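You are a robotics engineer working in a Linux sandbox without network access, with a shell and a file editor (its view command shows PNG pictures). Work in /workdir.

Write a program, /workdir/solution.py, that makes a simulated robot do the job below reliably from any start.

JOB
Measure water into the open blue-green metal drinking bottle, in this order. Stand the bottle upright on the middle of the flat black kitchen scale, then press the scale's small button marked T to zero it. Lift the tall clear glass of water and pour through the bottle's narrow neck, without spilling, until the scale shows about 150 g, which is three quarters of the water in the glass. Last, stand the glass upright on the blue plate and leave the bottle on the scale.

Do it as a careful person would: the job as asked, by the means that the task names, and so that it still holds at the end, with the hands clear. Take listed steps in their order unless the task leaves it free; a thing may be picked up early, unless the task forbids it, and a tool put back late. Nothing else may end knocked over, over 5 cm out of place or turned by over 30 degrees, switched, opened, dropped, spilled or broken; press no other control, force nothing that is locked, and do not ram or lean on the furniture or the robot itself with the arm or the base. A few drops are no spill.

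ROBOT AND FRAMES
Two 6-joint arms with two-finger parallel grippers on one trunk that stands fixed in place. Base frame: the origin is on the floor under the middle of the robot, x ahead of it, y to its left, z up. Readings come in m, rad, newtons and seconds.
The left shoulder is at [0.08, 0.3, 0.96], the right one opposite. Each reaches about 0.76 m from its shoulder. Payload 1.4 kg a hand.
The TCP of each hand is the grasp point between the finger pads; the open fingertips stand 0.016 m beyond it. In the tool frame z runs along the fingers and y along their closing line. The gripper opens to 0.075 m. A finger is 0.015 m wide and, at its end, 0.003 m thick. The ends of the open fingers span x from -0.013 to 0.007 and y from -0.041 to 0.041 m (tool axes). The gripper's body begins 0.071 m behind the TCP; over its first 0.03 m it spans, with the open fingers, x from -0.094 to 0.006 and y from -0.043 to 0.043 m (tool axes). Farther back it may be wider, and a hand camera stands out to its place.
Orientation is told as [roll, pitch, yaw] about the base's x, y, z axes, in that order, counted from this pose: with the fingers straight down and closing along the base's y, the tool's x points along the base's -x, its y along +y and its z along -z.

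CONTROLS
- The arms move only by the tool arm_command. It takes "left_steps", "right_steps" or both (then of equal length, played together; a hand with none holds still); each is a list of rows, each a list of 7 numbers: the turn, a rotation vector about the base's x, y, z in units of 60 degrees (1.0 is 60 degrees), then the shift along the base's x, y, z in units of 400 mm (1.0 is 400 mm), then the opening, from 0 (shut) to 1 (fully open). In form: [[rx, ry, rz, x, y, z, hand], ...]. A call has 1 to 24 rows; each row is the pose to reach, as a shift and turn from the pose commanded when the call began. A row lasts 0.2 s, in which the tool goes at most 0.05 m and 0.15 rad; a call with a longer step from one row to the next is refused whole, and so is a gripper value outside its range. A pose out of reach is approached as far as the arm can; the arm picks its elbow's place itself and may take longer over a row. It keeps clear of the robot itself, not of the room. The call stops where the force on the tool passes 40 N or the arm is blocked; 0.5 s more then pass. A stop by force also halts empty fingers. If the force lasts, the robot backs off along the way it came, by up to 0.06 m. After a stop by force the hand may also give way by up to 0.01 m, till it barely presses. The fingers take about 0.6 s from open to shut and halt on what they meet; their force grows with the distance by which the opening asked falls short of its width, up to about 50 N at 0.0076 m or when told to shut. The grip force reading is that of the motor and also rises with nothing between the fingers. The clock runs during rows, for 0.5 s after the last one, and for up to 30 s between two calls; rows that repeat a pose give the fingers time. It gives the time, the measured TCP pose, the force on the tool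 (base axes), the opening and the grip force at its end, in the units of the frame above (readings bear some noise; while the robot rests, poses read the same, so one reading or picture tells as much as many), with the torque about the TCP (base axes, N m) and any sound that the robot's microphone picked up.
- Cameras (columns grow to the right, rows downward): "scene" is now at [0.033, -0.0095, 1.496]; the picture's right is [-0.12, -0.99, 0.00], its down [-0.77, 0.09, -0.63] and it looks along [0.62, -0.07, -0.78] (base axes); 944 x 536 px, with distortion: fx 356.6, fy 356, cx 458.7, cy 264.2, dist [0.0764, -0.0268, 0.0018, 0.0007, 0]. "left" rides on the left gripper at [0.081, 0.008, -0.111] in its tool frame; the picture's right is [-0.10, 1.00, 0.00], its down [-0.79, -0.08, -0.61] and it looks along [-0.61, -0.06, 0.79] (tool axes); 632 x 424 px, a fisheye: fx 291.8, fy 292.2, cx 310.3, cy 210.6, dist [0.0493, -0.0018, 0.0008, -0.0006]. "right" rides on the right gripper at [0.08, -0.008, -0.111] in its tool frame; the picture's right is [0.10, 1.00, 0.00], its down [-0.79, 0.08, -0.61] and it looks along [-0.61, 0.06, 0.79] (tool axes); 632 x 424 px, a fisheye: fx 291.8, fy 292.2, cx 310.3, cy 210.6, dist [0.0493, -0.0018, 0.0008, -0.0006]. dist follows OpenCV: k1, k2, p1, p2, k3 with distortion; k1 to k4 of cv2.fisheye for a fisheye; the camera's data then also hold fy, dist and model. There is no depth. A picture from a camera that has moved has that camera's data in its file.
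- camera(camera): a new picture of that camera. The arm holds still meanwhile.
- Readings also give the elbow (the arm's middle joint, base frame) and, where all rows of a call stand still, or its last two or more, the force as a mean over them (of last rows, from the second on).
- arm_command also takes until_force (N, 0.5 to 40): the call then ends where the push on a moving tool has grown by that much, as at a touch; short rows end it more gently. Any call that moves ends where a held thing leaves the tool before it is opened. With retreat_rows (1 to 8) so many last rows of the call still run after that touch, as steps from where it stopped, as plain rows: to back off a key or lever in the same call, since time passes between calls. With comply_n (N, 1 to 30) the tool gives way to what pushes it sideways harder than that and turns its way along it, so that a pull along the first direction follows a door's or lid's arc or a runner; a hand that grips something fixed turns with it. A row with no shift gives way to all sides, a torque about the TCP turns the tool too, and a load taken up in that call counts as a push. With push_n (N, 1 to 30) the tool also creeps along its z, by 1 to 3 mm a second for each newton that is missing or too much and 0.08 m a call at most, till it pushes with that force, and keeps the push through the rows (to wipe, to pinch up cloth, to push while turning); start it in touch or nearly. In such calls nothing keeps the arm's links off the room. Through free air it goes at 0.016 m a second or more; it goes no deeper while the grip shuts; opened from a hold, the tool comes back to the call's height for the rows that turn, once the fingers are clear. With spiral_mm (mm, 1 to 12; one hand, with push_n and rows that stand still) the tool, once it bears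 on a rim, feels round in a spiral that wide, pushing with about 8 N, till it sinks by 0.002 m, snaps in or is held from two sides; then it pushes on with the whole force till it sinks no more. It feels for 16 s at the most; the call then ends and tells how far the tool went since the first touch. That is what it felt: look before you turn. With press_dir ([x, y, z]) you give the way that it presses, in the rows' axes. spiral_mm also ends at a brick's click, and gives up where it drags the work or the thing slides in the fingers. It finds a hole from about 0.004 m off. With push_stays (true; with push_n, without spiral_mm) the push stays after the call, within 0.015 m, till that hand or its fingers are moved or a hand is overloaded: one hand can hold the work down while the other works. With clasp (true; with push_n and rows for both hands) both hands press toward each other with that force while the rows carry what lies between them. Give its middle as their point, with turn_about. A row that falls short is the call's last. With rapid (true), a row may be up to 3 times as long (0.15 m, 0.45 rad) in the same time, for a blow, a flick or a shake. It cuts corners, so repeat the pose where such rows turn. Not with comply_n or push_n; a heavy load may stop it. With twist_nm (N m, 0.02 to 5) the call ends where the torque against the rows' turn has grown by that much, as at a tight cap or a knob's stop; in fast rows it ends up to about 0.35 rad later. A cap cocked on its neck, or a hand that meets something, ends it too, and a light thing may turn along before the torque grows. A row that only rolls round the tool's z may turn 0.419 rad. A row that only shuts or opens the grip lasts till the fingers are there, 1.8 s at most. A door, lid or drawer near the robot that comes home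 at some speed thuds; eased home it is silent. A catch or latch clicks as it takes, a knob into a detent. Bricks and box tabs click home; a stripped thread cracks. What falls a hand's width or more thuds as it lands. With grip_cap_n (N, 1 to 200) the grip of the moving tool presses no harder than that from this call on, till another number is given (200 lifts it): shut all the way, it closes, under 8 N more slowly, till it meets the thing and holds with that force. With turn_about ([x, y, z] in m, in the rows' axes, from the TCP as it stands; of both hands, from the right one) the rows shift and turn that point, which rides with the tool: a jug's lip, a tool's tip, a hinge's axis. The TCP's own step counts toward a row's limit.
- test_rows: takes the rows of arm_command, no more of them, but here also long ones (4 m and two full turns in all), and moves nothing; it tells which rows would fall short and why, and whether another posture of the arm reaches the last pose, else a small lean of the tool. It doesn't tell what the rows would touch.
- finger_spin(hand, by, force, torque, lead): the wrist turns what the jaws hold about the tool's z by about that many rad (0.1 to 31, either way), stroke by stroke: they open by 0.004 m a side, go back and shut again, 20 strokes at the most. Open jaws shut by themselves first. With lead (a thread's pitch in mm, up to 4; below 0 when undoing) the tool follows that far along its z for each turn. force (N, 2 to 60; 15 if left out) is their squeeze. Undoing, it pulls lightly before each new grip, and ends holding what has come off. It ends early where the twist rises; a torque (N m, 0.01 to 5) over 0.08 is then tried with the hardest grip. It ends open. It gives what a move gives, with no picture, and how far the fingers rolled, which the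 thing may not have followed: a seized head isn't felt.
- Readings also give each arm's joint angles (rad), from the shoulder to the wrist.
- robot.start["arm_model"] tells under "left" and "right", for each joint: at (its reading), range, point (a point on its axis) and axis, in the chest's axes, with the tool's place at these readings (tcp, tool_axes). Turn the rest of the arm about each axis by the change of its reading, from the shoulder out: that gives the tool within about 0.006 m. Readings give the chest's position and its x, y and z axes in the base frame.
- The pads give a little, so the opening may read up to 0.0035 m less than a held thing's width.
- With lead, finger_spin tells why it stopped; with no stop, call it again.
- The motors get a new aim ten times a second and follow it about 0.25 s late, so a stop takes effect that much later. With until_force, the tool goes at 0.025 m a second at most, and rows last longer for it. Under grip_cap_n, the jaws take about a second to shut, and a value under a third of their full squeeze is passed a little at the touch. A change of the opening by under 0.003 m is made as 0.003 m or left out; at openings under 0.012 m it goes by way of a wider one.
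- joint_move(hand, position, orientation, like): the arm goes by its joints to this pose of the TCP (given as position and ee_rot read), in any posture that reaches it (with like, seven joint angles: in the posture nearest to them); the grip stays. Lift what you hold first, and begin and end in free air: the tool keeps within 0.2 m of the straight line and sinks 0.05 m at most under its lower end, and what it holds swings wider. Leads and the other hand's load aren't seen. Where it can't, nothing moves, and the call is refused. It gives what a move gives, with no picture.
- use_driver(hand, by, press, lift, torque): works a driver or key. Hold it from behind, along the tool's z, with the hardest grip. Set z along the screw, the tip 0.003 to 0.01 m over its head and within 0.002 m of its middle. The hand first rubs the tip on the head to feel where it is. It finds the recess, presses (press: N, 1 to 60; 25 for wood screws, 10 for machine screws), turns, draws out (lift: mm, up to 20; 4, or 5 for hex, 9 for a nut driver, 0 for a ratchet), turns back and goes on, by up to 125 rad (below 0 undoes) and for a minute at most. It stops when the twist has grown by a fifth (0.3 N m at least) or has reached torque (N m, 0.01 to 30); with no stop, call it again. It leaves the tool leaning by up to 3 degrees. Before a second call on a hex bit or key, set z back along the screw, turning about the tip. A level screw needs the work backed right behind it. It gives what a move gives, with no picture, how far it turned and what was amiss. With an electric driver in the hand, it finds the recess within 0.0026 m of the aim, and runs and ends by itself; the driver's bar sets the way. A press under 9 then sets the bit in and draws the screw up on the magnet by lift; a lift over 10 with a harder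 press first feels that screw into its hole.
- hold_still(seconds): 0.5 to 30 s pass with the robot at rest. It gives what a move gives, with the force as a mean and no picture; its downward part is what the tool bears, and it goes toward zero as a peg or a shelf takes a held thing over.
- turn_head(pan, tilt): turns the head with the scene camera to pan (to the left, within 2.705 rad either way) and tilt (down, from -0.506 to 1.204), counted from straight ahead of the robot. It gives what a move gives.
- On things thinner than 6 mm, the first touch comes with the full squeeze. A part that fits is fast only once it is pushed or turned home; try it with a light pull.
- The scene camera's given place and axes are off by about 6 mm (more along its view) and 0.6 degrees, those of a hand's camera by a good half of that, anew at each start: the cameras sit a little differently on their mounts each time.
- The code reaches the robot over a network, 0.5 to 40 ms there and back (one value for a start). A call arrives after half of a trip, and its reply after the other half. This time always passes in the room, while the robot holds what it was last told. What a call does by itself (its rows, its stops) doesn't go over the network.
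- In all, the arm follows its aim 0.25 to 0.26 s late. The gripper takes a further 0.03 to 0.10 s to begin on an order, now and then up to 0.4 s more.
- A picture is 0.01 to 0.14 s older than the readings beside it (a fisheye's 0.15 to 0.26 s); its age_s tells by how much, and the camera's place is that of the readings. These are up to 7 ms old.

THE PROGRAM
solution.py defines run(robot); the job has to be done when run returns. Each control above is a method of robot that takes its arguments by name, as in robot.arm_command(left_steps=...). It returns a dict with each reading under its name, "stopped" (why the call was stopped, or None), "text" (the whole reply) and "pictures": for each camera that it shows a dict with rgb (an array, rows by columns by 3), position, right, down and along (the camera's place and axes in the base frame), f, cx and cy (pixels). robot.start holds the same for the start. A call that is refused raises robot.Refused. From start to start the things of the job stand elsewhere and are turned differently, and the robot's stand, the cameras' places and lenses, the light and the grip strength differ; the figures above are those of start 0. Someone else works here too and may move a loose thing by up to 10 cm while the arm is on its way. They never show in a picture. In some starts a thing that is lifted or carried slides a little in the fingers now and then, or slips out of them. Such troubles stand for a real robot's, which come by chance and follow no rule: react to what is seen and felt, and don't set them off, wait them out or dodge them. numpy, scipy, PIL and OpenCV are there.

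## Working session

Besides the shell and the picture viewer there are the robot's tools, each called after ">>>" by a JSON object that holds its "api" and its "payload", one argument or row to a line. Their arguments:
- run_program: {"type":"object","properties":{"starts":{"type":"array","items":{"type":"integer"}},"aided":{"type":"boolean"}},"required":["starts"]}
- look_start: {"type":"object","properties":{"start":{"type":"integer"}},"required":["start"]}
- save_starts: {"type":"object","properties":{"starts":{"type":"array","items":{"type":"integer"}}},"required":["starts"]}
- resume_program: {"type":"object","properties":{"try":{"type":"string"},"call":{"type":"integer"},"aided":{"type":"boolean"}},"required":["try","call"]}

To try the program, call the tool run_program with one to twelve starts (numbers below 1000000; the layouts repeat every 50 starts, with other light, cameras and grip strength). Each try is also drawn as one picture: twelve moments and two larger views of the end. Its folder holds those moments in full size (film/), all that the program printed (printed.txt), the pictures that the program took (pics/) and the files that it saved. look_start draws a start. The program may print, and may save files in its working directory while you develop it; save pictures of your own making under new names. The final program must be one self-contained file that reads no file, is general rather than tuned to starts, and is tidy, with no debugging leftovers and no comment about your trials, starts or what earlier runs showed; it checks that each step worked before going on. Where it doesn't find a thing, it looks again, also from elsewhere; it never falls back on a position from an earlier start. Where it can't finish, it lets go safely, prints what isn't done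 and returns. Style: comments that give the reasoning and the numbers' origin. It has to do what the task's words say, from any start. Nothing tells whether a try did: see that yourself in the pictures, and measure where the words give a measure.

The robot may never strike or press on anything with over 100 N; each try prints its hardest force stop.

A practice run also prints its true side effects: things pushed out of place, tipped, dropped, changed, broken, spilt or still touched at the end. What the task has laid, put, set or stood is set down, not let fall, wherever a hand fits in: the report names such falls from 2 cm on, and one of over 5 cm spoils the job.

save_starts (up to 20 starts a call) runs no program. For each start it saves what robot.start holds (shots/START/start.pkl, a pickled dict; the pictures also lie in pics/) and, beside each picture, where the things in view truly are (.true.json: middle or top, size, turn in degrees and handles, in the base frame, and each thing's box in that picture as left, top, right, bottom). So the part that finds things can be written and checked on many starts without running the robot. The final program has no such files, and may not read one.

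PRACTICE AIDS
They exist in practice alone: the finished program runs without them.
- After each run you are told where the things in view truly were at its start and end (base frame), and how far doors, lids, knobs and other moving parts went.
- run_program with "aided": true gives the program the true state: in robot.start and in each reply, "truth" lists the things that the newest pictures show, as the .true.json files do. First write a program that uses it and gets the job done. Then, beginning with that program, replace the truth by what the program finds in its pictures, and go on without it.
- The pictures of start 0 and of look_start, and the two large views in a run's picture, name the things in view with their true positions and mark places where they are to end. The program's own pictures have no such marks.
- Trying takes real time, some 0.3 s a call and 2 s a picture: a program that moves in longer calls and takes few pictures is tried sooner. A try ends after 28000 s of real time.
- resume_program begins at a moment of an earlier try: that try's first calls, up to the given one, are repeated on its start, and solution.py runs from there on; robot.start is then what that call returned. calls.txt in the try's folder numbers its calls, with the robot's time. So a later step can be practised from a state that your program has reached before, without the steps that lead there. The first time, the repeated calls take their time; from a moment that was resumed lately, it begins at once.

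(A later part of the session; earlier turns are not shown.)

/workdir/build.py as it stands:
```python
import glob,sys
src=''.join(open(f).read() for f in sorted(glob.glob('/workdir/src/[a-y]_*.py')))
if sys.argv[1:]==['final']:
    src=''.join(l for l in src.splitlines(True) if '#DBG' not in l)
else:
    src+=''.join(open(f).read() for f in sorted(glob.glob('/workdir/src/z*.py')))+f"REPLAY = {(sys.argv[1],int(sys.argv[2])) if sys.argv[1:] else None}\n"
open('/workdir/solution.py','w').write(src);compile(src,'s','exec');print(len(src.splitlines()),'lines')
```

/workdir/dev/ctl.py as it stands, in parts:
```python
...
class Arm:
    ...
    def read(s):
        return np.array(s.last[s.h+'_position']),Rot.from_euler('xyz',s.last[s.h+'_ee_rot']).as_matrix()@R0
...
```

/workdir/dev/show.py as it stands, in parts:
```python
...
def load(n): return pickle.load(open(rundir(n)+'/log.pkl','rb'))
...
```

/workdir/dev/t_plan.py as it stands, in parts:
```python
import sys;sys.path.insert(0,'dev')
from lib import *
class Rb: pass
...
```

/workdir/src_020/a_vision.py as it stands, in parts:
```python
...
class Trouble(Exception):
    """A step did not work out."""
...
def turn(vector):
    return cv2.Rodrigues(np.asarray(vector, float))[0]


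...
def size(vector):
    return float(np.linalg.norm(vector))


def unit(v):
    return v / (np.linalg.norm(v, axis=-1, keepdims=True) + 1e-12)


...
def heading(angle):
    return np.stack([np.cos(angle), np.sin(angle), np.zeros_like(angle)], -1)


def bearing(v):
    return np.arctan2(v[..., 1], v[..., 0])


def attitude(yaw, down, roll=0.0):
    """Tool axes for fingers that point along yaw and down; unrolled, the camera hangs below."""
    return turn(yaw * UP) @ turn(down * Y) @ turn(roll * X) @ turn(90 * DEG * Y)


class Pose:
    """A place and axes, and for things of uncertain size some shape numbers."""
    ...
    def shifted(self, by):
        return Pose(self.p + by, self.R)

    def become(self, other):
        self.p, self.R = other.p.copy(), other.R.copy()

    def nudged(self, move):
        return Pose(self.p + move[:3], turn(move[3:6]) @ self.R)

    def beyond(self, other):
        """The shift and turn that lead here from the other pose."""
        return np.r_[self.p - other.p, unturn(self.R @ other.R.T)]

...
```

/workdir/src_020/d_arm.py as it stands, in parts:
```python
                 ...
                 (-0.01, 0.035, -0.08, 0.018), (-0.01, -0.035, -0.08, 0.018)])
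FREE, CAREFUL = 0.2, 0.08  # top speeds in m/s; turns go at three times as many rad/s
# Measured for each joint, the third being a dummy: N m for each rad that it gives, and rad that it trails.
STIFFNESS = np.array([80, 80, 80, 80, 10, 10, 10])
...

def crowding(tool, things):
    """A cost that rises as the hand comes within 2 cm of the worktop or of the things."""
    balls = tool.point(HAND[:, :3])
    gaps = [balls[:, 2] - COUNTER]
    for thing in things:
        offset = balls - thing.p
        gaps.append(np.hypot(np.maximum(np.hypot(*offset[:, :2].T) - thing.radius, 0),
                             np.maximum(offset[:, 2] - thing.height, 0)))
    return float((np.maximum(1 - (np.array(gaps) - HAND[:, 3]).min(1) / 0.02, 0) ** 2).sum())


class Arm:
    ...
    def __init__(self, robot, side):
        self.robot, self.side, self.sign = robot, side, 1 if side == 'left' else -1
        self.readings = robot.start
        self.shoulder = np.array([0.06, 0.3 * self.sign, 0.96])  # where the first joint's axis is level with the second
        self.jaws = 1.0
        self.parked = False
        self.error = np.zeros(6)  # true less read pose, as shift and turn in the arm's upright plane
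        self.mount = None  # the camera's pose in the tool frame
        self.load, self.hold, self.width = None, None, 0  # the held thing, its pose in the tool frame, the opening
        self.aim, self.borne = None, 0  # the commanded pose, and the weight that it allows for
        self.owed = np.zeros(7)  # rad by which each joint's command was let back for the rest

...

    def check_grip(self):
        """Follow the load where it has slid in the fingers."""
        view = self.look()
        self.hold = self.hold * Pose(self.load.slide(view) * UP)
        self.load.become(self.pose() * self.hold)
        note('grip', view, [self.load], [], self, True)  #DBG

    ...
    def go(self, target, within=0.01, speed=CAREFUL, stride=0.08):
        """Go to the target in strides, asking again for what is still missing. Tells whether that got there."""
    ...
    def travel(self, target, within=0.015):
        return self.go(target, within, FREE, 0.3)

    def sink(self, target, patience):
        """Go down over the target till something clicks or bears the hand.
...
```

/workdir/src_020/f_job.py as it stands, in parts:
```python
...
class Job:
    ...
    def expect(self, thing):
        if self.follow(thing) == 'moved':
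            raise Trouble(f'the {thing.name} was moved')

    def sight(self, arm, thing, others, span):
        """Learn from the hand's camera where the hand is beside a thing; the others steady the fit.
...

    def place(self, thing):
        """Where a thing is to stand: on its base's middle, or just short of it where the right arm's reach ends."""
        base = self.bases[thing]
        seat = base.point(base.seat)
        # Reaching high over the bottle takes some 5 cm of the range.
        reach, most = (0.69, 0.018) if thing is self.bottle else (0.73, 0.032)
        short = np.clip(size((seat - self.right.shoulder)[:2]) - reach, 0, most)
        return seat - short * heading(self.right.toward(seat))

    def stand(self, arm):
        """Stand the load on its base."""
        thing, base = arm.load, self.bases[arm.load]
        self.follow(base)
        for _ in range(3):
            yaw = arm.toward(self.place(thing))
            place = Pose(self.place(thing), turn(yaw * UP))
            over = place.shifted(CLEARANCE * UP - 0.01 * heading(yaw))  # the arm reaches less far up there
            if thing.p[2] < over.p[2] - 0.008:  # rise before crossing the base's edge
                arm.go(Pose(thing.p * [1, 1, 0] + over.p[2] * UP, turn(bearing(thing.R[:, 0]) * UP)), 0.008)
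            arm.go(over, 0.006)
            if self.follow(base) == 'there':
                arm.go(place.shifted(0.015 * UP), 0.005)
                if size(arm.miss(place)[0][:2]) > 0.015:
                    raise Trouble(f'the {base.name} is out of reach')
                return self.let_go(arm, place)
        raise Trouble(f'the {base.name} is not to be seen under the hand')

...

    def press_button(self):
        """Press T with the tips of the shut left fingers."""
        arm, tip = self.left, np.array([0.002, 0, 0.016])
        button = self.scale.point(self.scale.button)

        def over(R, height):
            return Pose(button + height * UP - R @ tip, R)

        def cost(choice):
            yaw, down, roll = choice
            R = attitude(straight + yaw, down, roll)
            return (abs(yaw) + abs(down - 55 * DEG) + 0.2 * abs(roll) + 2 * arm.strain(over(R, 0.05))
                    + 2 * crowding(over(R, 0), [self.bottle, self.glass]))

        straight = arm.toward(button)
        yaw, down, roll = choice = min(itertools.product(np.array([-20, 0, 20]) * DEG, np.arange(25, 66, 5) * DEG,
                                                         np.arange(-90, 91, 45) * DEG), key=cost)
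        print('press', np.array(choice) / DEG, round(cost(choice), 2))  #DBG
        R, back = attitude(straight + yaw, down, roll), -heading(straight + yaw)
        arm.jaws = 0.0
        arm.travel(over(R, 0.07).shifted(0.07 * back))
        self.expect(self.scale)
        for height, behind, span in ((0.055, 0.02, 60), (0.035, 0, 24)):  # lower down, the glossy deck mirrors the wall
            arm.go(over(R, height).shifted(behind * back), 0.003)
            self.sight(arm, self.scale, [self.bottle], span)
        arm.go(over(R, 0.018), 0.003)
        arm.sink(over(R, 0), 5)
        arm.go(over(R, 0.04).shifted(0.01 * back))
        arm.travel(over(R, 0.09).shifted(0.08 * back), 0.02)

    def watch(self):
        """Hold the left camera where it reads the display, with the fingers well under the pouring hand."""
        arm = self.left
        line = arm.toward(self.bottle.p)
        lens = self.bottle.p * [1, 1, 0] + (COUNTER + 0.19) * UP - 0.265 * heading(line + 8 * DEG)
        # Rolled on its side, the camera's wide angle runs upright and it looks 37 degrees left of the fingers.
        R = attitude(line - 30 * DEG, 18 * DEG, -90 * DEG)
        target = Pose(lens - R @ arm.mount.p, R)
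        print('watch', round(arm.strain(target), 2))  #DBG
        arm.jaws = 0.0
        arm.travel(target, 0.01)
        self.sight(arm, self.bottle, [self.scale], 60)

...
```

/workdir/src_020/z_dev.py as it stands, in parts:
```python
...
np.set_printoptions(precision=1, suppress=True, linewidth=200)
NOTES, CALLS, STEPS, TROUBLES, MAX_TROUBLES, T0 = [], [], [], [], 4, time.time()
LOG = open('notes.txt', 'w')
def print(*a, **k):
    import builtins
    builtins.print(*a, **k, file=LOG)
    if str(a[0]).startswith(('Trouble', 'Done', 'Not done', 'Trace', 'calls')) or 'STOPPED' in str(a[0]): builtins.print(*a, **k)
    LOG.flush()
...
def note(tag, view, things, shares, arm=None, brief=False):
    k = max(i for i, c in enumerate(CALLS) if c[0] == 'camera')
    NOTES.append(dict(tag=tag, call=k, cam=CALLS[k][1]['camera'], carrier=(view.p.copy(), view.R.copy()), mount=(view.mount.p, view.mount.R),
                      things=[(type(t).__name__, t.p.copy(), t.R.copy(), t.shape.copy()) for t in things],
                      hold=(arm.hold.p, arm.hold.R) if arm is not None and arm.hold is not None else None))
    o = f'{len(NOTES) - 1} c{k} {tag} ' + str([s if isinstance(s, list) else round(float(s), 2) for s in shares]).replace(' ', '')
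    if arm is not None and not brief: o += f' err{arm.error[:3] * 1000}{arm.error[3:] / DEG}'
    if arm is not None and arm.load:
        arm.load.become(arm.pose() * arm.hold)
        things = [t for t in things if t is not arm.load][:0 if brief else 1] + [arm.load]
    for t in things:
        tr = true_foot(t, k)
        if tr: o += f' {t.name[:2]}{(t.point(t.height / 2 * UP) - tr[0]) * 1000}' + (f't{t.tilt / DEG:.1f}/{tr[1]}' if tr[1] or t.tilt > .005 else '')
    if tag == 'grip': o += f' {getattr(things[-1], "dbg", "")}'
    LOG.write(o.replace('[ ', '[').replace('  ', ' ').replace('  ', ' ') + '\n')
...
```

```bash
cd /workdir && python3 - <<'E'
s=open('src/d_arm.py').read()
a=s.index('# Measured for each joint');b=s.index('def crowding')
s=s[:a]+'''# Measured for each joint, the third being a dummy: N m for each rad that it gives, rad that it
# trails, and rad by which its reading is typically off.
STIFFNESS = np.array([80, 62, 80, 62, 9.3, 10, 10])
FRICTION = np.array([0.004, 0.007, 0, 0.007, 0.008, 0.005, 0.005])
MISREADING = np.array([0.01, 0.015, 0, 0.02, 0.03, 0.03, 0.03])
STRETCH = 0.511  # from shoulder to wrist with the elbow still 16 degrees bent; straighter, it jerks


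'''+s[b:]
a=s.index('        self.error = np.zeros(6)');b=s.index('    def check_grip')
s=s[:a]+'''        self.error = np.zeros(10)  # the share of each cause of misreading
        self.mount = None  # the camera's pose in the tool frame
        self.load, self.hold, self.width = None, None, 0  # the held thing, its pose in the tool frame, the opening
        self.aim = None  # the commanded pose, while it is known
        self.lead = np.zeros(6)  # the shift and turn by which it is reckoned to lead the tool
        self.ways = np.zeros(7)  # the way that each joint last turned

    def reading(self, name):
        return np.array(self.readings[f'{self.side}_{name}'])

    def read_pose(self):
        return Pose(self.reading('position'), Rotation.from_euler('xyz', self.reading('ee_rot')).as_matrix() @ FLIP)

    def jacobian(self, swing=0):
        """The tool's shift and turn for each rad of each joint, once the joints have turned on by swing."""
        model = self.robot.start['arm_model'][self.side]
        link, joints, angles = Pose(), [], self.reading('joint angles') + swing - model['at']
        for point, axis, angle in zip(np.array(model['point']), np.array(model['axis']), angles):
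            joints.append((link.point(point), link.R @ axis))
            link = link * Pose(point - turn(angle * axis) @ point, turn(angle * axis))
        return np.array([np.r_[np.cross(axis, link.point(model['tcp']) - point), axis] for point, axis in joints]).T

    def causes(self):
        """What each misread joint does to the tool, and the head camera's 6 mm of error in placing things."""
        return np.c_[self.jacobian() * MISREADING, np.eye(6, 3) * 0.006]

    def pose(self):
        return self.read_pose().nudged(self.causes() @ self.error)

    def learn(self, true):
        self.error = np.linalg.pinv(self.causes()) @ true.beyond(self.read_pose())

    def toward(self, point):
        return bearing(point - self.shoulder)

    def posture(self, tool):
        """For a pose as the motors read it: the wrist's way out, its span from the shoulder, and its bend.

        Lengths are those of the arm model: shoulder, elbow and first wrist joint bend in one upright
        plane, and that plane holds the wrist's centre.
        """
        upper, fore, link = 0.264, 0.252, 0.074
        wrist = tool.point([-0.044, 0, -0.167]) - self.shoulder
        ahead = heading(bearing(wrist))
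        slope = np.arctan2(tool.R[2, 2], tool.R[:, 2] @ ahead)
        x, z = wrist @ ahead - 0.02 - link * np.cos(slope), wrist[2] - link * np.sin(slope)
        span = np.hypot(x, z)
        elbow = np.arccos(np.clip((span ** 2 + fore ** 2 - upper ** 2) / (2 * span * fore), -1, 1))
        return wrist * [1, 1, 0], span, np.arctan2(z, x) - elbow - slope

    def strain(self, tool):
        """A cost that rises as the arm nears its limits and soars where a pose is out of reach."""
        out, span, bend = self.posture(tool.nudged(-self.causes() @ self.error))
        nearness = [(span - 0.49) / 0.02, (0.13 - span) / 0.04, (0.11 - size(out)) / 0.05,
                    (bend / DEG - 85) / 17, (-57 - bend / DEG) / 17]  # each is 1 at a limit
        return float((np.maximum(nearness, 0) ** 2).sum())

    def plan(self, move):
        """The pose to command for a move. It leads the tool, as the joints give under a load and trail by friction.

        A full glass pulls the stretched arm some 5 cm under its command.
        """
        pose, weight = self.read_pose(), self.load.weight if self.load else 0
        self.aim = self.aim or pose.nudged(self.lead)
        unforeseen = self.aim.beyond(pose) - self.lead
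        swing = np.clip(np.linalg.pinv(self.jacobian(), 0.003) @ move, -0.5, 0.5)
        way = np.tanh(swing / 0.004)
        self.ways = way + (1 - np.abs(way)) * self.ways
        lag = weight * self.jacobian(swing)[2] / STIFFNESS + self.ways * FRICTION
        self.lead = self.jacobian(swing + lag / 2) @ lag
        goal = pose.nudged(move).nudged(self.lead + unforeseen)
        out, span, _ = self.posture(goal)
        return goal.shifted(-max(span - STRETCH, 0) * unit(out))

    def glide(self, goal, speed, rest):
        """Go to the commanded pose in rows that ease in and out."""
        drive = goal.beyond(self.aim)
        seconds = np.pi / 2 * max(size(drive[:3]), size(drive[3:]) / 3) / speed
        count = int(np.clip(np.ceil(seconds / 0.2), 1, 24 - rest))
        shares = list((1 - np.cos(np.pi * np.arange(1, count + 1) / count)) / 2) + [1] * rest
        row = np.r_[drive[3:] / (60 * DEG), drive[:3] / 0.4]
        self.arrive(goal, self.robot.arm_command(**{self.side + '_steps': [(share * row).tolist() + [self.jaws]
                                                                            for share in shares]}))

    def hop(self, goal):
        """Go to the commanded pose by the joints. That is brisk, so short hops keep the water calm."""
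        start, drive = self.aim, goal.beyond(self.aim)
        count = int(max(size(drive[:3]) / 0.02, size(drive[3:]) / (4 * DEG))) + 1
        for k in range(1, count + 1):
            aim = start.nudged(drive * k / count)
            self.arrive(aim, self.robot.joint_move(
                hand=self.side, position=aim.p.tolist(), like=self.reading('joint angles').tolist(),
                orientation=Rotation.from_matrix(aim.R @ FLIP).as_euler('xyz').tolist()))

    def arrive(self, aim, readings):
        """Take in a move's readings, and see that it went through and that the load is still there."""
        self.readings, self.parked = readings, False
        reset = readings['stopped'] or 'out of reach' in readings['text']  # the robot chose its own aim
        self.aim = aim if self.load and not reset else None
        if self.load and self.reading('opening') < self.width - 0.004:
            name, self.load, self.aim, self.lead = self.load.name, None, None, np.zeros(6)
            raise Trouble(f'the {name} slipped out of the fingers')
        if self.load:
            self.load.become(self.pose() * self.hold)
        if readings['stopped']:
            raise Trouble(readings['stopped'])

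    def step(self, shift=np.zeros(3), spin=np.zeros(3), speed=CAREFUL, rest=1):
        """Move the tool by this much."""
        before, first = self.read_pose(), len(CALLS)  #DBG
        goal = self.plan(np.r_[shift, spin])
        STEPS.append((first, self.side, self.load.weight if self.load else 0, np.r_[shift, spin], (before.p, before.R), (goal.p, goal.R), self.lead))  #DBG
        if self.load and self.load.weight > 2:  # under such a load arm_command takes the sag for a block
            with contextlib.suppress(self.robot.Refused):
                return self.hop(goal)
            print(' REFUSED', len(CALLS))  #DBG
        self.glide(goal, speed, rest)

'''+s[b:]
s=s.replace("FREE, CAREFUL =","FLIP = np.diag([-1, 1, -1])  # the tool's axes at a roll, pitch and yaw of zero\nFREE, CAREFUL =")
open('src/d_arm.py','w').write(s)

s=open('src/f_job.py').read()
old=s[s.index('    def press_button'):s.index('    def watch')]
new='''    def press_button(self):
        """Press T with a left fingertip."""
        arm, button = self.left, self.scale.point(self.scale.button)

        def over(choice, height, behind=0):
            yaw, down, roll = choice
            R, tip = attitude(straight + yaw, down, roll), [0.002, 0.0125 * np.sign(roll), 0.016]
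            return Pose(button + height * UP - behind * heading(straight + yaw) - R @ tip, R)

        def cost(choice):
            yaw, down, roll = choice
            return (abs(yaw) + abs(down - 55 * DEG) + 0.4 * abs(roll) + 2 * arm.strain(over(choice, 0.05))
                    + 2 * crowding(over(choice, 0), [self.bottle, self.glass]))

        straight = arm.toward(button)
        best = min(itertools.product(np.array([-20, 0, 20]) * DEG, np.arange(25, 66, 5) * DEG,
                                     np.arange(-90, 91, 45) * DEG), key=cost)
        print('press', np.array(best) / DEG, round(cost(best), 2))  #DBG
        # Rolled, shut fingers could pinch the button's edge in their seam: then the lower one presses alone.
        arm.jaws = 0.32 if best[2] else 0.0
        arm.travel(over(best, 0.07, 0.07))
        self.expect(self.scale)
        for height, behind, span in ((0.055, 0.02, 60), (0.035, 0, 24)):  # lower down, the glossy deck mirrors the wall
            arm.go(over(best, height, behind), 0.003)
            self.sight(arm, self.scale, [self.bottle], span)
        arm.go(over(best, 0.018), 0.003)
        arm.sink(over(best, 0), 5)
        arm.go(over(best, 0.04, 0.01))
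        arm.travel(over(best, 0.09, 0.08), 0.02)

'''
s=s.replace(old,new)
old=s[s.index('    def place(self'):s.index('    def stand(self')]
new='''    def place(self, thing):
        """Where a thing is to stand: on its base's middle, or just short of it where an arm's reach ends."""
        base = self.bases[thing]
        seat = base.point(base.seat)
        # Both hands have to get at the bottle, and reaching high takes some 5 cm of their range.
        arms, reach, most = ([self.left, self.right], 0.69, 0.018) if thing is self.bottle else ([self.right], 0.73, 0.032)
        way = max(((seat - arm.shoulder) * [1, 1, 0] for arm in arms), key=size)
        return seat - np.clip(size(way) - reach, 0, most) * unit(way)

'''
s=s.replace(old,new)
open('src/f_job.py','w').write(s)
s=open('src/z_dev.py').read()
s=s.replace("o += f' err{arm.error[:3] * 1000}{arm.error[3:] / DEG}'","e = arm.causes() @ arm.error; o += f' err{e[:3] * 1000}{e[3:] / DEG}'")
s=s.replace("[], [], [], [], 4,","[], [], [], [], 6,")
open('src/z_dev.py','w').write(s)
E
cat > dev/st.py <<'E'
import sys;sys.path.insert(0,'/workdir/dev')
from show import *
def r0(x): return '['+' '.join(str(int(round(v))) for v in x)+']'
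def rp(r,s): return Pose(r[s+'_position'],Rotation.from_euler('xyz',r[s+'_ee_rot']).as_matrix()@FLIP)
def steps(L,a=0,b=9999,name='tall glass',only=None):
    C=L['calls'];S=L['steps']
    for i,(k,side,w,ask,before,goal,lead) in enumerate(S):
        if not a<=k<b or k>=len(C): continue
        e=k
        while e+1<min(len(C),S[i+1][0] if i+1<len(S) else 1e9) and C[e+1][0] in('joint_move','arm_command'): e+=1
        r=C[e][2];now=rp(r,side);got=now.beyond(Pose(*before));lag=Pose(*goal).beyond(now);T=[t for t in r.get('truth',[]) if t['name']==name]
        print(k,side[0],f'w{w:.1f}',f'h{e-k+1}' if C[k][0]=='joint_move' else f"n{len(C[k][1][side+'_steps'])}",'ask',r0(ask[:3]*1000),r0(ask[3:]/DEG),'err',r0((got-ask)[:3]*1000),r0((got-ask)[3:]/DEG),'unf',r0((lag-lead)[:3]*1000),f"q3 {r[side+'_joint angles'][3]:.2f}",(r0(np.array(T[0]['centre'])*1000)+f"t{T[0].get('tilt')}") if T else '','STOP' if r['stopped'] else '','OOR' if 'out of reach' in r['text'] else '',r.get('heard',''))
if __name__=='__main__': steps(load(sys.argv[1]),int(sys.argv[2]),int(sys.argv[3]),*sys.argv[4:])
E
python3 - <<'E'
import sys;sys.path.insert(0,'/workdir/dev')
from lib import *
for roll in(-90,-45,45,90):
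    R=attitude(0,35*DEG,roll*DEG);print(roll,(R@[0,0.0125*np.sign(roll),0])*1000)
E
sed -i 's/^from lib import \*/from lib import */' dev/t_plan.py; python3 dev/t_plan.py; python3 build.py
```

```text
-90 [ 7.17  -0.    10.239]
-45 [ 5.07  -8.839  7.24 ]
45 [5.07  8.839 7.24 ]
90 [ 7.17   0.    10.239]
0 [0.68, 0.05] pick bottle  0  0.0 | press [ 0. 40.  0.] 0.32 | watch 0.0 | pick glass  0  0.2 | pour [  0. -10.] 1.88 |  [0.13, 0.34]
1 [0.58, -0.05] pick bottle  0  0.0 | press [ 0. 45.  0.] 0.17 | watch 0.0 | pick glass  0  0.2 | pour [ 0. 25.] 0.0 |  [0.0, 0.0]
4 [0.58, -0.1] pick bottle  0  0.0 | press [ 0. 40.  0.] 0.4 | watch 0.0 | pick glass  -15  0.46 | pour [ 0. 25.] 0.0 |  [0.0, 0.0]
5 [0.58, 0.05] pick bottle  0  0.0 | press [ 0. 55.  0.] 0.0 | watch 0.0 | pick glass  0  0.2 | pour [ 0. 15.] 0.35 |  [0.0, 0.0]
6 [0.53, -0.05] pick bottle  0  0.0 | press [ 0. 50.  0.] 0.09 | watch 0.0 | pick glass  -15  0.7 | pour [ 0. 25.] 0.0 |  [0.0, 0.0]
8 [0.53, 0.0] pick bottle  0  0.0 | press [ 0. 55.  0.] 0.0 | watch 0.0 | pick glass  -15  0.46 | pour [ 0. 25.] 0.0 |  [0.0, 0.0]
10 [0.58, -0.1] pick bottle  0  0.0 | press [ 0. 40.  0.] 0.4 | watch 0.0 | pick glass  15  0.5 | pour [ 0. 25.] 0.0 |  [0.0, 0.0]
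11 [0.53, -0.05] pick bottle  0  0.0 | press [ 0. 50.  0.] 0.09 | watch 0.0 | pick glass  15  0.58 | pour [ 0. 25.] 0.0 |  [0.0, 0.0]
14 [0.58, 0.0] pick bottle  0  0.0 | press [ 0. 50.  0.] 0.09 | watch 0.0 | pick glass  0  0.2 | pour [ 0. 20.] 0.17 |  [0.0, 0.0]
17 [0.53, 0.0] pick bottle  0  0.0 | press [ 0. 45.  0.] 0.17 | watch 0.0 | pick glass  0  0.2 | pour [ 0. 25.] 0.0 |  [0.0, 0.0]
19 [0.53, -0.05] pick bottle  0  0.0 | press [ 0. 50.  0.] 0.09 | watch 0.0 | pick glass  0  0.2 | pour [ 0. 25.] 0.0 |  [0.0, 0.0]
22 [0.58, -0.1] pick bottle  0  0.0 | press [ 0. 40.  0.] 0.4 | watch 0.0 | pick glass  0  0.2 | pour [ 0. 25.] 0.0 |  [0.0, 0.0]
29 [0.58, -0.05] pick bottle  0  0.0 | press [ 0. 45.  0.] 0.17 | watch 0.0 | pick glass  15  0.46 | pour [ 0. 25.] 0.0 |  [0.0, 0.0]
32 [0.68, -0.05] pick bottle  0  0.0 | press [  0.  35. -45.] 0.76 | watch 0.0 | pick glass  0  0.2 | pour [0. 5.] 0.7 |  [0.13, 0.34]
33 [0.53, 0.0] pick bottle  0  0.0 | press [ 0. 55.  0.] 0.0 | watch 0.0 | pick glass  -15  0.71 | pour [ 0. 25.] 0.0 |  [0.0, 0.0]
37 [0.68, 0.05] pick bottle  0  0.0 | press [ 0. 40.  0.] 0.32 | watch 0.0 | pick glass  0  0.2 | pour [  0. -10.] 1.88 |  [0.13, 0.34]
39 [0.53, -0.05] pick bottle  0  0.0 | press [ 0. 50.  0.] 0.09 | watch 0.0 | pick glass  15  0.59 | pour [ 0. 25.] 0.0 |  [0.0, 0.0]
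1227 lines
```

```bash
cd /workdir && sed -i 's/\[0.002, 0.0125 \* np.sign(roll), 0.016\]/[0.002, -0.0125 * np.sign(roll), 0.016]/' src/f_job.py && python3 dev/t_plan.py | grep "^32" && python3 build.py
```

```text
32 [0.68, -0.05] pick bottle  0  0.0 | press [  0.  30. -45.] 0.76 | watch 0.0 | pick glass  0  0.2 | pour [0. 5.] 0.7 |  [0.13, 0.34]
1227 lines
```

>>> {"api": "run_program", "payload": {
  "starts": [0,4,32,8],
  "aided": true
}}

```text
start 0: the program ran to its end; ended at 225 s after 256 calls; force stops 0; side effects: none; picture: runs/023_start0/film.png
truly, at the start (base frame, m): drinking bottle middle [0.598, 0.198, 1.007], turned -147.0 degrees; kitchen scale pan top [0.698, 0.05, 0.928], turned -90.0 degrees; kitchen scale tare button middle [0.594, -0.005, 0.929], slid to -0.0 (shut 0.0, open 0.002); tall glass middle [0.583, -0.177, 0.985], turned -112.0 degrees; side plate middle [0.805, -0.14, 0.92], turned -90.0 degrees; dishwasher power button middle [0.477, 0.288, 0.771], slid to -0.0 (shut 0.0, open 0.002); dishwasher program dial middle [0.468, 0.228, 0.777], turned to 0.0 degrees (shut 0.0, open 240.0); steel scourer middle [0.68, -0.3, 0.926]; dishwasher start button middle [0.477, -0.052, 0.771], slid to -0.0 (shut 0.0, open 0.002); mug middle [0.6, -0.618, 0.957], turned -90.0 degrees; top drawer middle [0.686, -0.51, 0.778], slid to 0.0 (shut 0.0, open 0.475); kitchen scale middle [0.68, 0.05, 0.919], turned -90.0 degrees; dish brush middle [0.77, -0.42, 0.93], turned -90.0 degrees; teaspoon middle [0.8, -0.27, 0.917], turned -5.0 degrees; second drawer middle [0.686, -0.51, 0.634], slid to 0.0 (shut 0.0, open 0.475); side plate middle [0.835, 0.31, 0.92], turned -90.0 degrees
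truly, at the end (base frame, m): drinking bottle middle [0.683, 0.043, 1.025], turned -159.0 degrees; kitchen scale pan top [0.698, 0.05, 0.928], turned -90.0 degrees; kitchen scale tare button middle [0.594, -0.005, 0.929], slid to -0.0 (shut 0.0, open 0.002); tall glass middle [0.779, -0.144, 0.991], turned -115.0 degrees; side plate middle [0.805, -0.14, 0.92], turned -90.0 degrees; dishwasher power button middle [0.477, 0.288, 0.771], slid to -0.0 (shut 0.0, open 0.002); dishwasher program dial middle [0.468, 0.228, 0.777], turned to 0.0 degrees (shut 0.0, open 240.0); mug middle [0.6, -0.618, 0.957], turned -90.0 degrees
truly, parts that move: kitchen scale tare button slides from 0 (shut) to 2 (open) mm: -0 at the start, -0 to 0.2 on the way, -0 at the end; dishwasher power button slides from 0 (shut) to 2 (open) mm: -0 at the start, -0 to -0 on the way, -0 at the end; dishwasher program dial turns from 0 (shut) to 240 (open) degrees: 0 at the start, 0 to 0 on the way, 0 at the end; dishwasher start button slides from 0 (shut) to 2 (open) mm: -0 at the start, -0 to -0 on the way, -0 at the end; top drawer slides from 0 (shut) to 475 (open) mm: 0 at the start, 0 to 0 on the way, 0 at the end; second drawer slides from 0 (shut) to 475 (open) mm: 0 at the start, 0 to 0 on the way, 0 at the end; wall cupboard light button slides from 0 (shut) to 2 (open) mm: -0 at the start, -0 to -0 on the way, -0 at the end
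Done: the scale shows 152 g.
calls 257 wall 531 began 13:40:42 ended 13:50:12

start 4: the program ran to its end; ended at 238 s after 274 calls; force stops 0; side effects: none; picture: runs/023_start4/film.png
truly, at the start (base frame, m): drinking bottle middle [0.565, 0.119, 1.007], turned 145.0 degrees; kitchen scale pan top [0.598, -0.1, 0.928], turned -90.0 degrees; kitchen scale tare button middle [0.494, -0.155, 0.929], slid to -0.0 (shut 0.0, open 0.002); tall glass middle [0.411, -0.287, 0.985], turned -49.0 degrees; side plate middle [0.705, -0.29, 0.92], turned -90.0 degrees; dishwasher power button middle [0.377, 0.138, 0.771], slid to -0.0 (shut 0.0, open 0.002); dishwasher program dial middle [0.368, 0.078, 0.777], turned to 0.0 degrees (shut 0.0, open 240.0); dishwasher start button middle [0.377, -0.202, 0.771], slid to -0.0 (shut 0.0, open 0.002); steel scourer middle [0.58, -0.45, 0.926]; kitchen scale middle [0.58, -0.1, 0.919], turned -90.0 degrees; top drawer middle [0.586, -0.66, 0.778], slid to 0.0 (shut 0.0, open 0.475); teaspoon middle [0.7, -0.42, 0.917], turned -5.0 degrees; dish brush middle [0.67, -0.57, 0.93], turned -90.0 degrees; mug middle [0.5, -0.768, 0.957], turned -90.0 degrees; side plate middle [0.735, 0.16, 0.92], turned -90.0 degrees
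truly, at the end (base frame, m): drinking bottle middle [0.601, -0.102, 1.025], turned 128.0 degrees; kitchen scale pan top [0.598, -0.1, 0.928], turned -90.0 degrees; kitchen scale tare button middle [0.494, -0.155, 0.929], slid to -0.0 (shut 0.0, open 0.002); tall glass middle [0.718, -0.288, 0.991], turned -26.0 degrees; side plate middle [0.705, -0.29, 0.92], turned -90.0 degrees; steel scourer middle [0.58, -0.45, 0.926]; dishwasher start button middle [0.377, -0.202, 0.771], slid to -0.0 (shut 0.0, open 0.002); dishwasher power button middle [0.377, 0.138, 0.771], slid to -0.0 (shut 0.0, open 0.002)
truly, parts that move: kitchen scale tare button slides from 0 (shut) to 2 (open) mm: -0 at the start, -0 to 0.9 on the way, -0 at the end; dishwasher power button slides from 0 (shut) to 2 (open) mm: -0 at the start, -0 to -0 on the way, -0 at the end; dishwasher program dial turns from 0 (shut) to 240 (open) degrees: 0 at the start, 0 to 0 on the way, 0 at the end; dishwasher start button slides from 0 (shut) to 2 (open) mm: -0 at the start, -0 to -0 on the way, -0 at the end; top drawer slides from 0 (shut) to 475 (open) mm: 0 at the start, 0 to 0 on the way, 0 at the end; wall cupboard light button slides from 0 (shut) to 2 (open) mm: -0 at the start, -0 to -0 on the way, -0 at the end
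Done: the scale shows 149 g.
calls 275 wall 510 began 13:40:44 ended 13:49:50

start 32: the program ran to its end; ended at 312 s after 349 calls; force stops 0; side effects: none; picture: runs/023_start32/film.png
truly, at the start (base frame, m): drinking bottle middle [0.553, 0.201, 1.007], turned -30.0 degrees; kitchen scale pan top [0.698, -0.05, 0.928], turned -90.0 degrees; kitchen scale tare button middle [0.594, -0.105, 0.929], slid to -0.0 (shut 0.0, open 0.002); tall glass middle [0.558, -0.227, 0.985], turned -162.0 degrees; side plate middle [0.805, -0.24, 0.92], turned -90.0 degrees; dishwasher power button middle [0.477, 0.188, 0.771], slid to -0.0 (shut 0.0, open 0.002); dishwasher start button middle [0.477, -0.152, 0.771], slid to -0.0 (shut 0.0, open 0.002); dishwasher program dial middle [0.468, 0.128, 0.777], turned to 0.0 degrees (shut 0.0, open 240.0); steel scourer middle [0.68, -0.4, 0.926]; kitchen scale middle [0.68, -0.05, 0.919], turned -90.0 degrees; teaspoon middle [0.8, -0.37, 0.917], turned -5.0 degrees; top drawer middle [0.686, -0.61, 0.778], slid to 0.0 (shut 0.0, open 0.475); dish brush middle [0.77, -0.52, 0.93], turned -90.0 degrees
truly, at the end (base frame, m): drinking bottle middle [0.688, -0.034, 1.025], turned -48.0 degrees; kitchen scale pan top [0.698, -0.05, 0.928], turned -90.0 degrees; kitchen scale tare button middle [0.594, -0.105, 0.929], slid to -0.0 (shut 0.0, open 0.002); tall glass middle [0.794, -0.238, 0.991], turned -169.0 degrees; side plate middle [0.805, -0.24, 0.92], turned -90.0 degrees; dishwasher power button middle [0.477, 0.188, 0.771], slid to -0.0 (shut 0.0, open 0.002)
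truly, parts that move: kitchen scale tare button slides from 0 (shut) to 2 (open) mm: -0 at the start, -0 to 0.3 on the way, -0 at the end; dishwasher power button slides from 0 (shut) to 2 (open) mm: -0 at the start, -0 to -0 on the way, -0 at the end; dishwasher start button slides from 0 (shut) to 2 (open) mm: -0 at the start, -0 to -0 on the way, -0 at the end; dishwasher program dial turns from 0 (shut) to 240 (open) degrees: 0 at the start, 0 to 0 on the way, 0 at the end; top drawer slides from 0 (shut) to 475 (open) mm: 0 at the start, 0 to 0 on the way, 0 at the end; wall cupboard light button slides from 0 (shut) to 2 (open) mm: -0 at the start, -0 to -0 on the way, -0 at the end
c52 STOPPED stopped in row 3 (left hand): the arm was blocked; the commanded pose is now the measured one
Trouble: stopped in row 3 (left hand): the arm was blocked; the commanded pose is now the measured one.
Done: the scale shows 151 g.
calls 350 wall 683 began 13:40:44 ended 13:52:57

start 8: the program ran to its end; ended at 231 s after 271 calls; force stops 0; side effects: none; picture: runs/023_start8/film.png
truly, at the start (base frame, m): drinking bottle middle [0.506, 0.231, 1.007], turned 157.0 degrees; kitchen scale pan top [0.548, 0.0, 0.928], turned -90.0 degrees; kitchen scale tare button middle [0.444, -0.055, 0.929], slid to -0.0 (shut 0.0, open 0.002); tall glass middle [0.42, -0.259, 0.985], turned 112.0 degrees; side plate middle [0.655, -0.19, 0.92], turned -90.0 degrees; dishwasher power button middle [0.327, 0.238, 0.771], slid to -0.0 (shut 0.0, open 0.002); dishwasher program dial middle [0.318, 0.178, 0.777], turned to 0.0 degrees (shut 0.0, open 240.0); mug middle [0.45, -0.668, 0.957], turned -90.0 degrees; steel scourer middle [0.53, -0.35, 0.926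]; tumbler middle [0.41, -0.77, 0.956], turned -90.0 degrees; kitchen scale middle [0.53, 0.0, 0.919], turned -90.0 degrees; dish brush middle [0.62, -0.47, 0.93], turned -90.0 degrees; side plate middle [0.685, 0.26, 0.92], turned -90.0 degrees; top drawer middle [0.536, -0.56, 0.778], slid to 0.0 (shut 0.0, open 0.475)
truly, at the end (base frame, m): drinking bottle middle [0.552, -0.001, 1.025], turned 135.0 degrees; kitchen scale pan top [0.548, 0.0, 0.928], turned -90.0 degrees; kitchen scale tare button middle [0.444, -0.055, 0.929], slid to -0.0 (shut 0.0, open 0.002); tall glass middle [0.657, -0.194, 0.991], turned 136.0 degrees; side plate middle [0.655, -0.19, 0.92], turned -90.0 degrees; steel scourer middle [0.53, -0.35, 0.926]; dishwasher power button middle [0.327, 0.238, 0.771], slid to -0.0 (shut 0.0, open 0.002); mug middle [0.45, -0.668, 0.957], turned -90.0 degrees; dishwasher program dial middle [0.318, 0.178, 0.777], turned to 0.0 degrees (shut 0.0, open 240.0); dish brush middle [0.62, -0.47, 0.93], turned -90.0 degrees; tumbler middle [0.41, -0.77, 0.956], turned -90.0 degrees; dishwasher start button middle [0.327, -0.102, 0.771], slid to -0.0 (shut 0.0, open 0.002)
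truly, parts that move: kitchen scale tare button slides from 0 (shut) to 2 (open) mm: -0 at the start, -0 to 0.9 on the way, -0 at the end; dishwasher power button slides from 0 (shut) to 2 (open) mm: -0 at the start, -0 to -0 on the way, -0 at the end; dishwasher program dial turns from 0 (shut) to 240 (open) degrees: 0 at the start, 0 to 0 on the way, 0 at the end; top drawer slides from 0 (shut) to 475 (open) mm: 0 at the start, 0 to 0 on the way, 0 at the end; dishwasher start button slides from 0 (shut) to 2 (open) mm: -0 at the start, -0 to -0 on the way, -0 at the end; wall cupboard light button slides from 0 (shut) to 2 (open) mm: -0 at the start, -0 to -0 on the way, -0 at the end
Done: the scale shows 148 g.
calls 272 wall 520 began 13:40:44 ended 13:50:00
```

```bash
cd /workdir && sed -n 1,32p runs/023_start32/notes.txt | cut -c1-170; python3 dev/st.py 23s32 20 62 'drinking bottle' | cut -c1-170
```

```text
left mount 0.92 [ 2.5  4.2 -0.8] [-0.4 -0.1  0.2]
right mount 0.98 [ 1.9 -1.7  4.5] [ 0.  -0.2 -0.1]
0 c10 survey [[0.92,0.13],[0.81,0.17],[0.84,0.51],[1.0,0.33]] bl[7.4 9.4 0. ] bo[1.3 5.9 0.5] gl[5.8 7.4 0. ]
pick bottle yaw off 0 cost 0.0
1 c12 follow [0.9,0.48] bo[1.2 5.8 0.5]
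2 c13 sight [0.97] err[-6.8 4.6 2. ][5.4 -3.4 1.3] bo[1.3 5.9 0.5]
3 c16 follow [0.91,0.45] bo[1.2 5.9 0.5]
4 c17 sight [0.95] err[-5.3 4.3 2.8][5.6 -3.4 1.6] bo[1.3 5.9 0.5]
5 c19 sight [0.95] err[-4.8 3.6 3.9][5.7 -3.2 1.9] bo[1.3 5.9 0.5]
6 c21 sight [0.82] err[-5. 4.9 3.6][5.6 -3.3 2.6] bo[1.3 5.9 0.5]
7 c27 grip [] bo[1.7 3.5 27.9]t0.3/1 [0.91, 0.45]
8 c28 follow [0.88,0.4] sc[5. 8.2 0. ]
9 c30 grip [] bo[1.8 3.8 27.5]t0.5/1 [0.91, 0.45]
10 c32 grip [] bo[1.8 1. 29. ]t0.3/1 [0.91, 0.45]
11 c34 grip [] bo[2.3 0.3 29.5]t0.4/1 [0.91, 0.45]
12 c36 grip [] bo[0.8 -1.5 31.5]t0.3/1 [0.91, 0.45]
13 c38 grip [] bo[1.5 -1.7 31.8]t0.5/1 [0.91, 0.45]
14 c39 follow [0.81,0.34] sc[5. 8.1 0. ]
15 c41 grip [] bo[0.4 -1.3 31.7]t1.9/1 [0.91, 0.45]
16 c43 grip [] bo[0.7 -1.1 30.7]t2.5/1 [0.91, 0.45]
17 c45 grip [] bo[1.6 -0.3 30.2]t2.6/1 [0.91, 0.45]
18 c47 grip [] bo[1.1 -1.2 29.2]t2.7/1 [0.91, 0.45]
19 c49 grip [] bo[1.3 -0.8 28.8]t2.4/1 [0.91, 0.45]
20 c51 grip [] bo[1.3 -0.5 28.4]t2.3/1 [0.91, 0.45]
 short [ -3.2   1.2 -13.9] [ 1.1  2.  -0.1]
c52 STOPPED stopped in row 3 (left hand): the arm was blocked; the commanded pose is now the measured one
Trouble: stopped in row 3 (left hand): the arm was blocked; the commanded pose is now the measured one.
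21 c54 grip [] bo[1.5 4.1 29.2]t2.7/2 [0.91, 0.45]
22 c56 grip [] bo[2.7 4.4 28.5]t0.6/0 [0.91, 0.45]
23 c58 grip [] bo[2.3 4.7 27.3]t0.3/1 [0.91, 0.45]
24 c60 grip [] bo[2.2 4.8 27. ]t0.5/1 [0.91, 0.45]
 sank [27, 27, 27, 27] 
20 l w0.0 n5 ask [33 -5 -6] [0 0 0] err [-1 1 2] [0 0 0] unf [1 -1 -2] q3 2.27 [553 201 1007]t0   
22 l w0.0 n3 ask [11 -4 -3] [0 0 -1] err [0 0 1] [0 0 0] unf [0 0 -1] q3 2.24 [553 201 1007]t0   
23 l w0.0 n5 ask [29 -5 -7] [0 0 0] err [-1 -1 -1] [0 0 0] unf [1 1 1] q3 2.15 [553 201 1007]t0   
24 l w0.0 n4 ask [0 0 0] [0 0 0] err [1 0 1] [0 0 0] unf [-1 0 -1] q3 2.14 [554 203 1008]t1   
25 l w1.2 n3 ask [0 0 0] [0 0 0] err [1 -1 3] [0 -1 0] unf [-1 1 -3] q3 2.14 [555 203 1010]t1   
26 l w1.2 n5 ask [-1 1 27] [0 1 0] err [0 1 -1] [0 0 0] unf [0 0 -1] q3 2.06 [552 205 1008]t1   
29 l w1.2 n3 ask [-1 0 20] [0 0 0] err [-1 0 -3] [0 1 0] unf [1 -1 2] q3 2.02 [550 205 1025]t1   
31 l w1.2 n10 ask [38 -71 1] [0 0 -5] err [0 -1 3] [0 0 0] unf [1 0 -1] q3 1.78 [589 136 1028]t1   
33 l w1.2 n9 ask [37 -71 -1] [0 0 -5] err [-1 0 3] [0 0 0] unf [2 0 -4] q3 1.47 [626 65 1030]t1   
35 l w1.2 n9 ask [38 -71 -3] [0 0 -5] err [0 -1 1] [0 0 0] unf [1 1 -5] q3 1.01 [667 -5 1027]t1   
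37 l w1.2 n4 ask [11 -22 -3] [0 0 -2] err [1 1 2] [0 0 0] unf [1 0 -7] q3 0.82 [678 -26 1026]t1   
40 l w1.2 n3 ask [8 -5 -17] [0 0 0] err [-1 0 17] [-1 -2 0] unf [1 0 -24] q3 0.76 [687 -32 1026]t1   
42 l w1.2 n4 ask [1 0 -17] [1 2 0] err [2 -1 16] [-1 -2 0] unf [0 1 -40] q3 0.76 [689 -33 1026]t1   
44 l w1.2 n3 ask [-2 1 -16] [1 2 0] err [2 -1 16] [-1 -2 0] unf [-3 2 -56] q3 0.75 [689 -34 1026]t1   
46 l w1.2 n3 ask [-2 1 -16] [1 2 0] err [3 -2 15] [-1 -2 0] unf [-6 4 -71] q3 0.75 [690 -34 1026]t1   
48 l w1.2 n3 ask [-3 2 -15] [1 2 0] err [3 -1 14] [-1 -2 0] unf [-9 5 -85] q3 0.74 [690 -34 1026]t1   
50 l w1.2 n3 ask [-3 1 -14] [1 2 0] err [3 -1 14] [-1 -2 0] unf [-12 6 -99] q3 0.74 [690 -34 1026]t1   
52 l w1.2 n3 ask [-3 1 -4] [1 2 0] err [2 0 7] [-1 -1 0] unf [-14 6 -106] q3 0.69 [688 -33 1026]t1 STOP  
53 l w1.2 n10 ask [-39 70 -6] [0 0 5] err [-5 1 5] [-1 -2 0] unf [5 -1 -5] q3 1.39 [643 34 1027]t2   
55 l w1.2 n9 ask [-37 70 -8] [1 1 5] err [9 -3 -11] [1 2 0] unf [-4 2 6] q3 1.68 [612 102 1008]t0   
57 l w1.2 n9 ask [-41 69 1] [0 0 5] err [-1 2 -1] [0 0 0] unf [-3 0 8] q3 1.97 [569 173 1008]t1   
59 l w1.2 n5 ask [-17 29 2] [0 0 3] err [1 0 -2] [0 0 0] unf [-4 1 10] q3 2.06 [552 202 1008]t1   
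61 l w1.2 n2 ask [0 0 -4] [0 0 0] err [0 0 4] [0 -1 0] unf [-4 0 6] q3 2.08 [553 203 1008]t0   
```

```bash
cd /workdir && sed -n '/^pour/,$p' runs/023_start0/notes.txt | cut -c1-175
```

```text
pour [  0. -10.] 1.74
29 c104 grip [] gl[-2.9 5.6 2.3]t0.3/1 (0.5, 0.5, -1.5)
30 c107 grip [] gl[-3.1 5.8 2.6]t0.2/1 (0.62, 0.59, -2.0)
31 c112 grip [] gl[-2.3 4.9 4.1]t0.6/1 (0.47, 0.47, -1.5)
32 c114 grip [] gl[-2.7 5.5 4. ]t0.7/1 (0.47, 0.47, -1.5)
33 c115 sight [0.88,0.0] err[ 6.2 7.3 -16. ][0.4 3.9 0.1] bo[-2.1 5.9 0.5] gl[-2.1 6.2 1.4]t1.7/1
34 c120 grip [] gl[-1.2 5.8 2.1]t13.4/13 (0.56, 0.51, -2.0)
35 c124 grip [] gl[-0.6 6.1 -0.3]t24.7/24 (0.49, 0.28, -2.5)
36 c125 sight [0.95,0.35] err[ 6.1 6.4 -18. ][0.7 3.6 0.1] bo[-2.1 5.9 0.5] gl[-2.5 4.9 -1.5]t24.5/24
37 c130 grip [] gl[-2.5 4.5 -2.7]t38.3/38 (0.54, 0.54, -0.5)
38 c133 grip [] gl[-3.1 4.3 -3. ]t45.0/45 (0.58, 0.58, -1.0)
39 c134 sight [0.96,0.55] err[ 6.7 6.2 -17.5][0.6 3.1 -0. ] bo[-2.1 5.9 0.5] gl[-4. 3.5 -1.9]t45.0/45
40 c138 grip [] gl[-3. 2.4 -1.3]t57.1/57 (0.56, 0.56, -0.5)
41 c139 sight [0.81,0.4] err[ 7. 6.1 -19. ][0.8 2.9 -0.1] bo[-2.1 5.9 0.5] gl[-3.6 2. -2.8]t56.8/57
 tilt 60.0/59.7 miss[-0.1  0.9 -2.1] 42 c141 grip [] gl[-4.4 3.3 -2.6]t59.7/60 (0.55, 0.55, -0.5)
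43 c142 weigh [0.0] gl[-4.4 3.3 -2.6]t59.7/60
 tilt 63.0/63.1 miss[-2.   0.5  8.8] 44 c144 grip [] gl[-4.4 2.9 -0.8]t63.1/63 (0.55, 0.55, -0.5)
45 c145 weigh [0.0] gl[-4.4 2.9 -0.8]t63.1/63
 tilt 65.0/65.3 miss[-0.8 -1.5  4.1] 46 c147 grip [] gl[-5.2 2.5 -0.2]t65.3/65 (0.59, 0.59, -0.5)
47 c148 weigh [0.0] gl[-4.2 2.5 -0.2]t65.3/65
 tilt 67.0/66.8 miss[-1.4 -1.3  0.5] 48 c150 grip [] gl[-4.5 2.4 -1.2]t66.8/67 (0.59, 0.59, -0.5)
49 c151 weigh [10.0] gl[-4.5 2.4 -1.2]t66.8/67
 tilt 69.0/69.1 miss[-2.  -1.2  2.5] 50 c153 grip [] gl[-3.9 2. -0.3]t69.1/69 (0.57, 0.57, -0.5)
51 c154 weigh [25.0] gl[-3.9 2. -0.3]t69.1/69
 tilt 71.0/70.8 miss[-0.4 -0.5  1.1] 52 c156 grip [] gl[-4.4 2.4 -0.3]t70.8/71 (0.61, 0.61, -0.5)
53 c157 weigh [41.0] gl[-4.4 2.4 -0.3]t70.8/71
 tilt 73.0/73.2 miss[0.5 0.2 0.1] 54 c159 grip [] gl[-4.3 1.6 -0.4]t73.2/73 (0.56, 0.56, -0.5)
55 c160 weigh [60.0] gl[-4.3 1.6 -0.4]t73.2/73
 tilt 75.0/74.7 miss[ 0.4 -0.2 -2.4] 56 c162 grip [] gl[-4.2 2.3 -1.5]t74.7/75 (0.54, 0.54, 0.0)
57 c163 weigh [77.0] gl[-4.2 2.3 -1.5]t74.7/75
 tilt 77.0/77.4 miss[-0.5  0.8  1. ] 58 c165 grip [] gl[-4.6 1.4 -0.8]t77.4/77 (0.53, 0.53, -0.5)
59 c166 weigh [98.0] gl[-4.6 1.4 -0.8]t77.4/77
60 c167 sight [0.7,0.5] err[ 7.5 5.9 -20.1][1. 2.9 0. ] bo[-2.1 5.9 0.5] gl[-4.9 1.4 -1.7]t77.3/77
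61 c168 weigh [107.0] gl[-3.9 1.4 -1.7]t77.3/77
62 c169 weigh [111.0] gl[-3.9 1.4 -1.7]t77.3/77
63 c170 weigh [115.0] gl[-3.9 1.4 -1.7]t77.3/77
64 c171 weigh [118.0] gl[-3.9 1.4 -1.7]t77.3/77
65 c172 weigh [120.0] gl[-3.9 1.4 -1.7]t77.3/77
 tilt 79.0/79.1 miss[ 0.8  0.3 -0.3] 66 c174 grip [] gl[-5.1 2.2 -3.1]t79.1/79 (0.52, 0.52, -1.0)
67 c175 weigh [124.0] gl[-5.1 2.2 -3.1]t79.1/79
68 c176 sight [0.51,0.52] err[ 8. 4.6 -20. ][1.3 2.8 -0.6] bo[-2.1 5.9 0.5] gl[-5.2 0.8 -3.2]t78.9/79
69 c177 weigh [129.0] gl[-5.2 0.8 -3.2]t78.9/79
70 c178 weigh [131.0] gl[-5.2 0.8 -3.2]t78.9/79
 tilt 80.8/80.6 miss[-0.1  1.6 -4.4] 71 c180 grip [] gl[-4.5 -1.7 -2.6]t80.6/81 (0.6, 0.6, 0.0)
72 c181 weigh [138.0] gl[-4.5 -1.7 -2.6]t80.6/81
73 c182 LOST [0.39,0.53] err[ 8.2 4.6 -20.1][1.3 2.9 -0.6] bo[-2.1 5.9 0.5] gl[-4.5 -1.7 -2.6]t80.6/81
74 c183 weigh [142.0] gl[-4.5 -1.7 -2.6]t80.6/81
75 c184 weigh [144.0] gl[-4.5 -1.7 -2.6]t80.6/81
 tilt 81.4/81.5 miss[-1.1  0.6  3. ] 76 c186 grip [] gl[-3.5 -2.6 -0.4]t81.5/82 (0.6, 0.6, 0.0)
77 c187 weigh [149.0] gl[-3.5 -2.6 -0.4]t81.5/82
78 c188 LOST [0.33,0.56] err[ 8.1 4.5 -20.1][1.3 2.9 -0.6] bo[-2.1 5.9 0.5] gl[-3.5 -2.6 -0.4]t81.5/82
79 c189 weigh [152.0] gl[-3.5 -2.6 -0.4]t81.5/82
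80 c190 weigh [153.0] gl[-3.5 -2.6 -0.4]t81.5/82
81 c198 grip [] gl[-3.6 0.9 -6.7]t56.1/56 (0.54, 0.54, 0.0)
82 c206 grip [] gl[-2.6 1.3 -3.6]t30.2/30 (0.47, 0.47, 0.0)
83 c209 grip [] gl[-1.6 -0.1 -4.6]t30.0/30 (0.45, 0.45, -1.0)
84 c211 grip [] gl[-2.8 -0.6 -2.4]t29.8/30 (0.48, 0.48, 0.0)
85 c214 grip [] gl[-2.6 2.2 -3.7]t30.2/30 (0.46, 0.46, 0.0)
86 c222 grip [] gl[-1.3 2.3 0.6]t4.9/5 (0.5, 0.38, -3.0)
87 c225 grip [] gl[-0.8 1.5 0.1]t0.1/1 (0.43, 0.34, -4.5)
88 c226 weigh [152.0] gl[-0.8 1.5 0.1]t0.1/1
89 c227 follow [0.48,0.25] bl[0.6 5.7 0. ]
90 c232 grip [] gl[-2.1 1.4 -3.2]t1.2/1 (0.55, 0.25, -3.0)
91 c236 grip [] gl[-2.2 1.2 -3.3]t0.1/1 (0.72, 0.72, 0.0)
92 c237 follow [0.54,0.21] bl[0.9 6.2 0. ]
93 c239 grip [] gl[-4. 1.5 -7.6]t0.3/0 (0.73, 0.73, 0.0)
 sank [9, -1, -1, -2] 
94 c256 survey [[0.93,0.22],[0.96,0.19],[0.98,0.2],[0.87,0.43]] bl[0.6 5.8 0. ] bo[-1. 5.9 0.5] gl[-0.1 6.1 0. ]
Done: the scale shows 152 g.
calls 257 wall 531 began 13:40:42 ended 13:50:12
```

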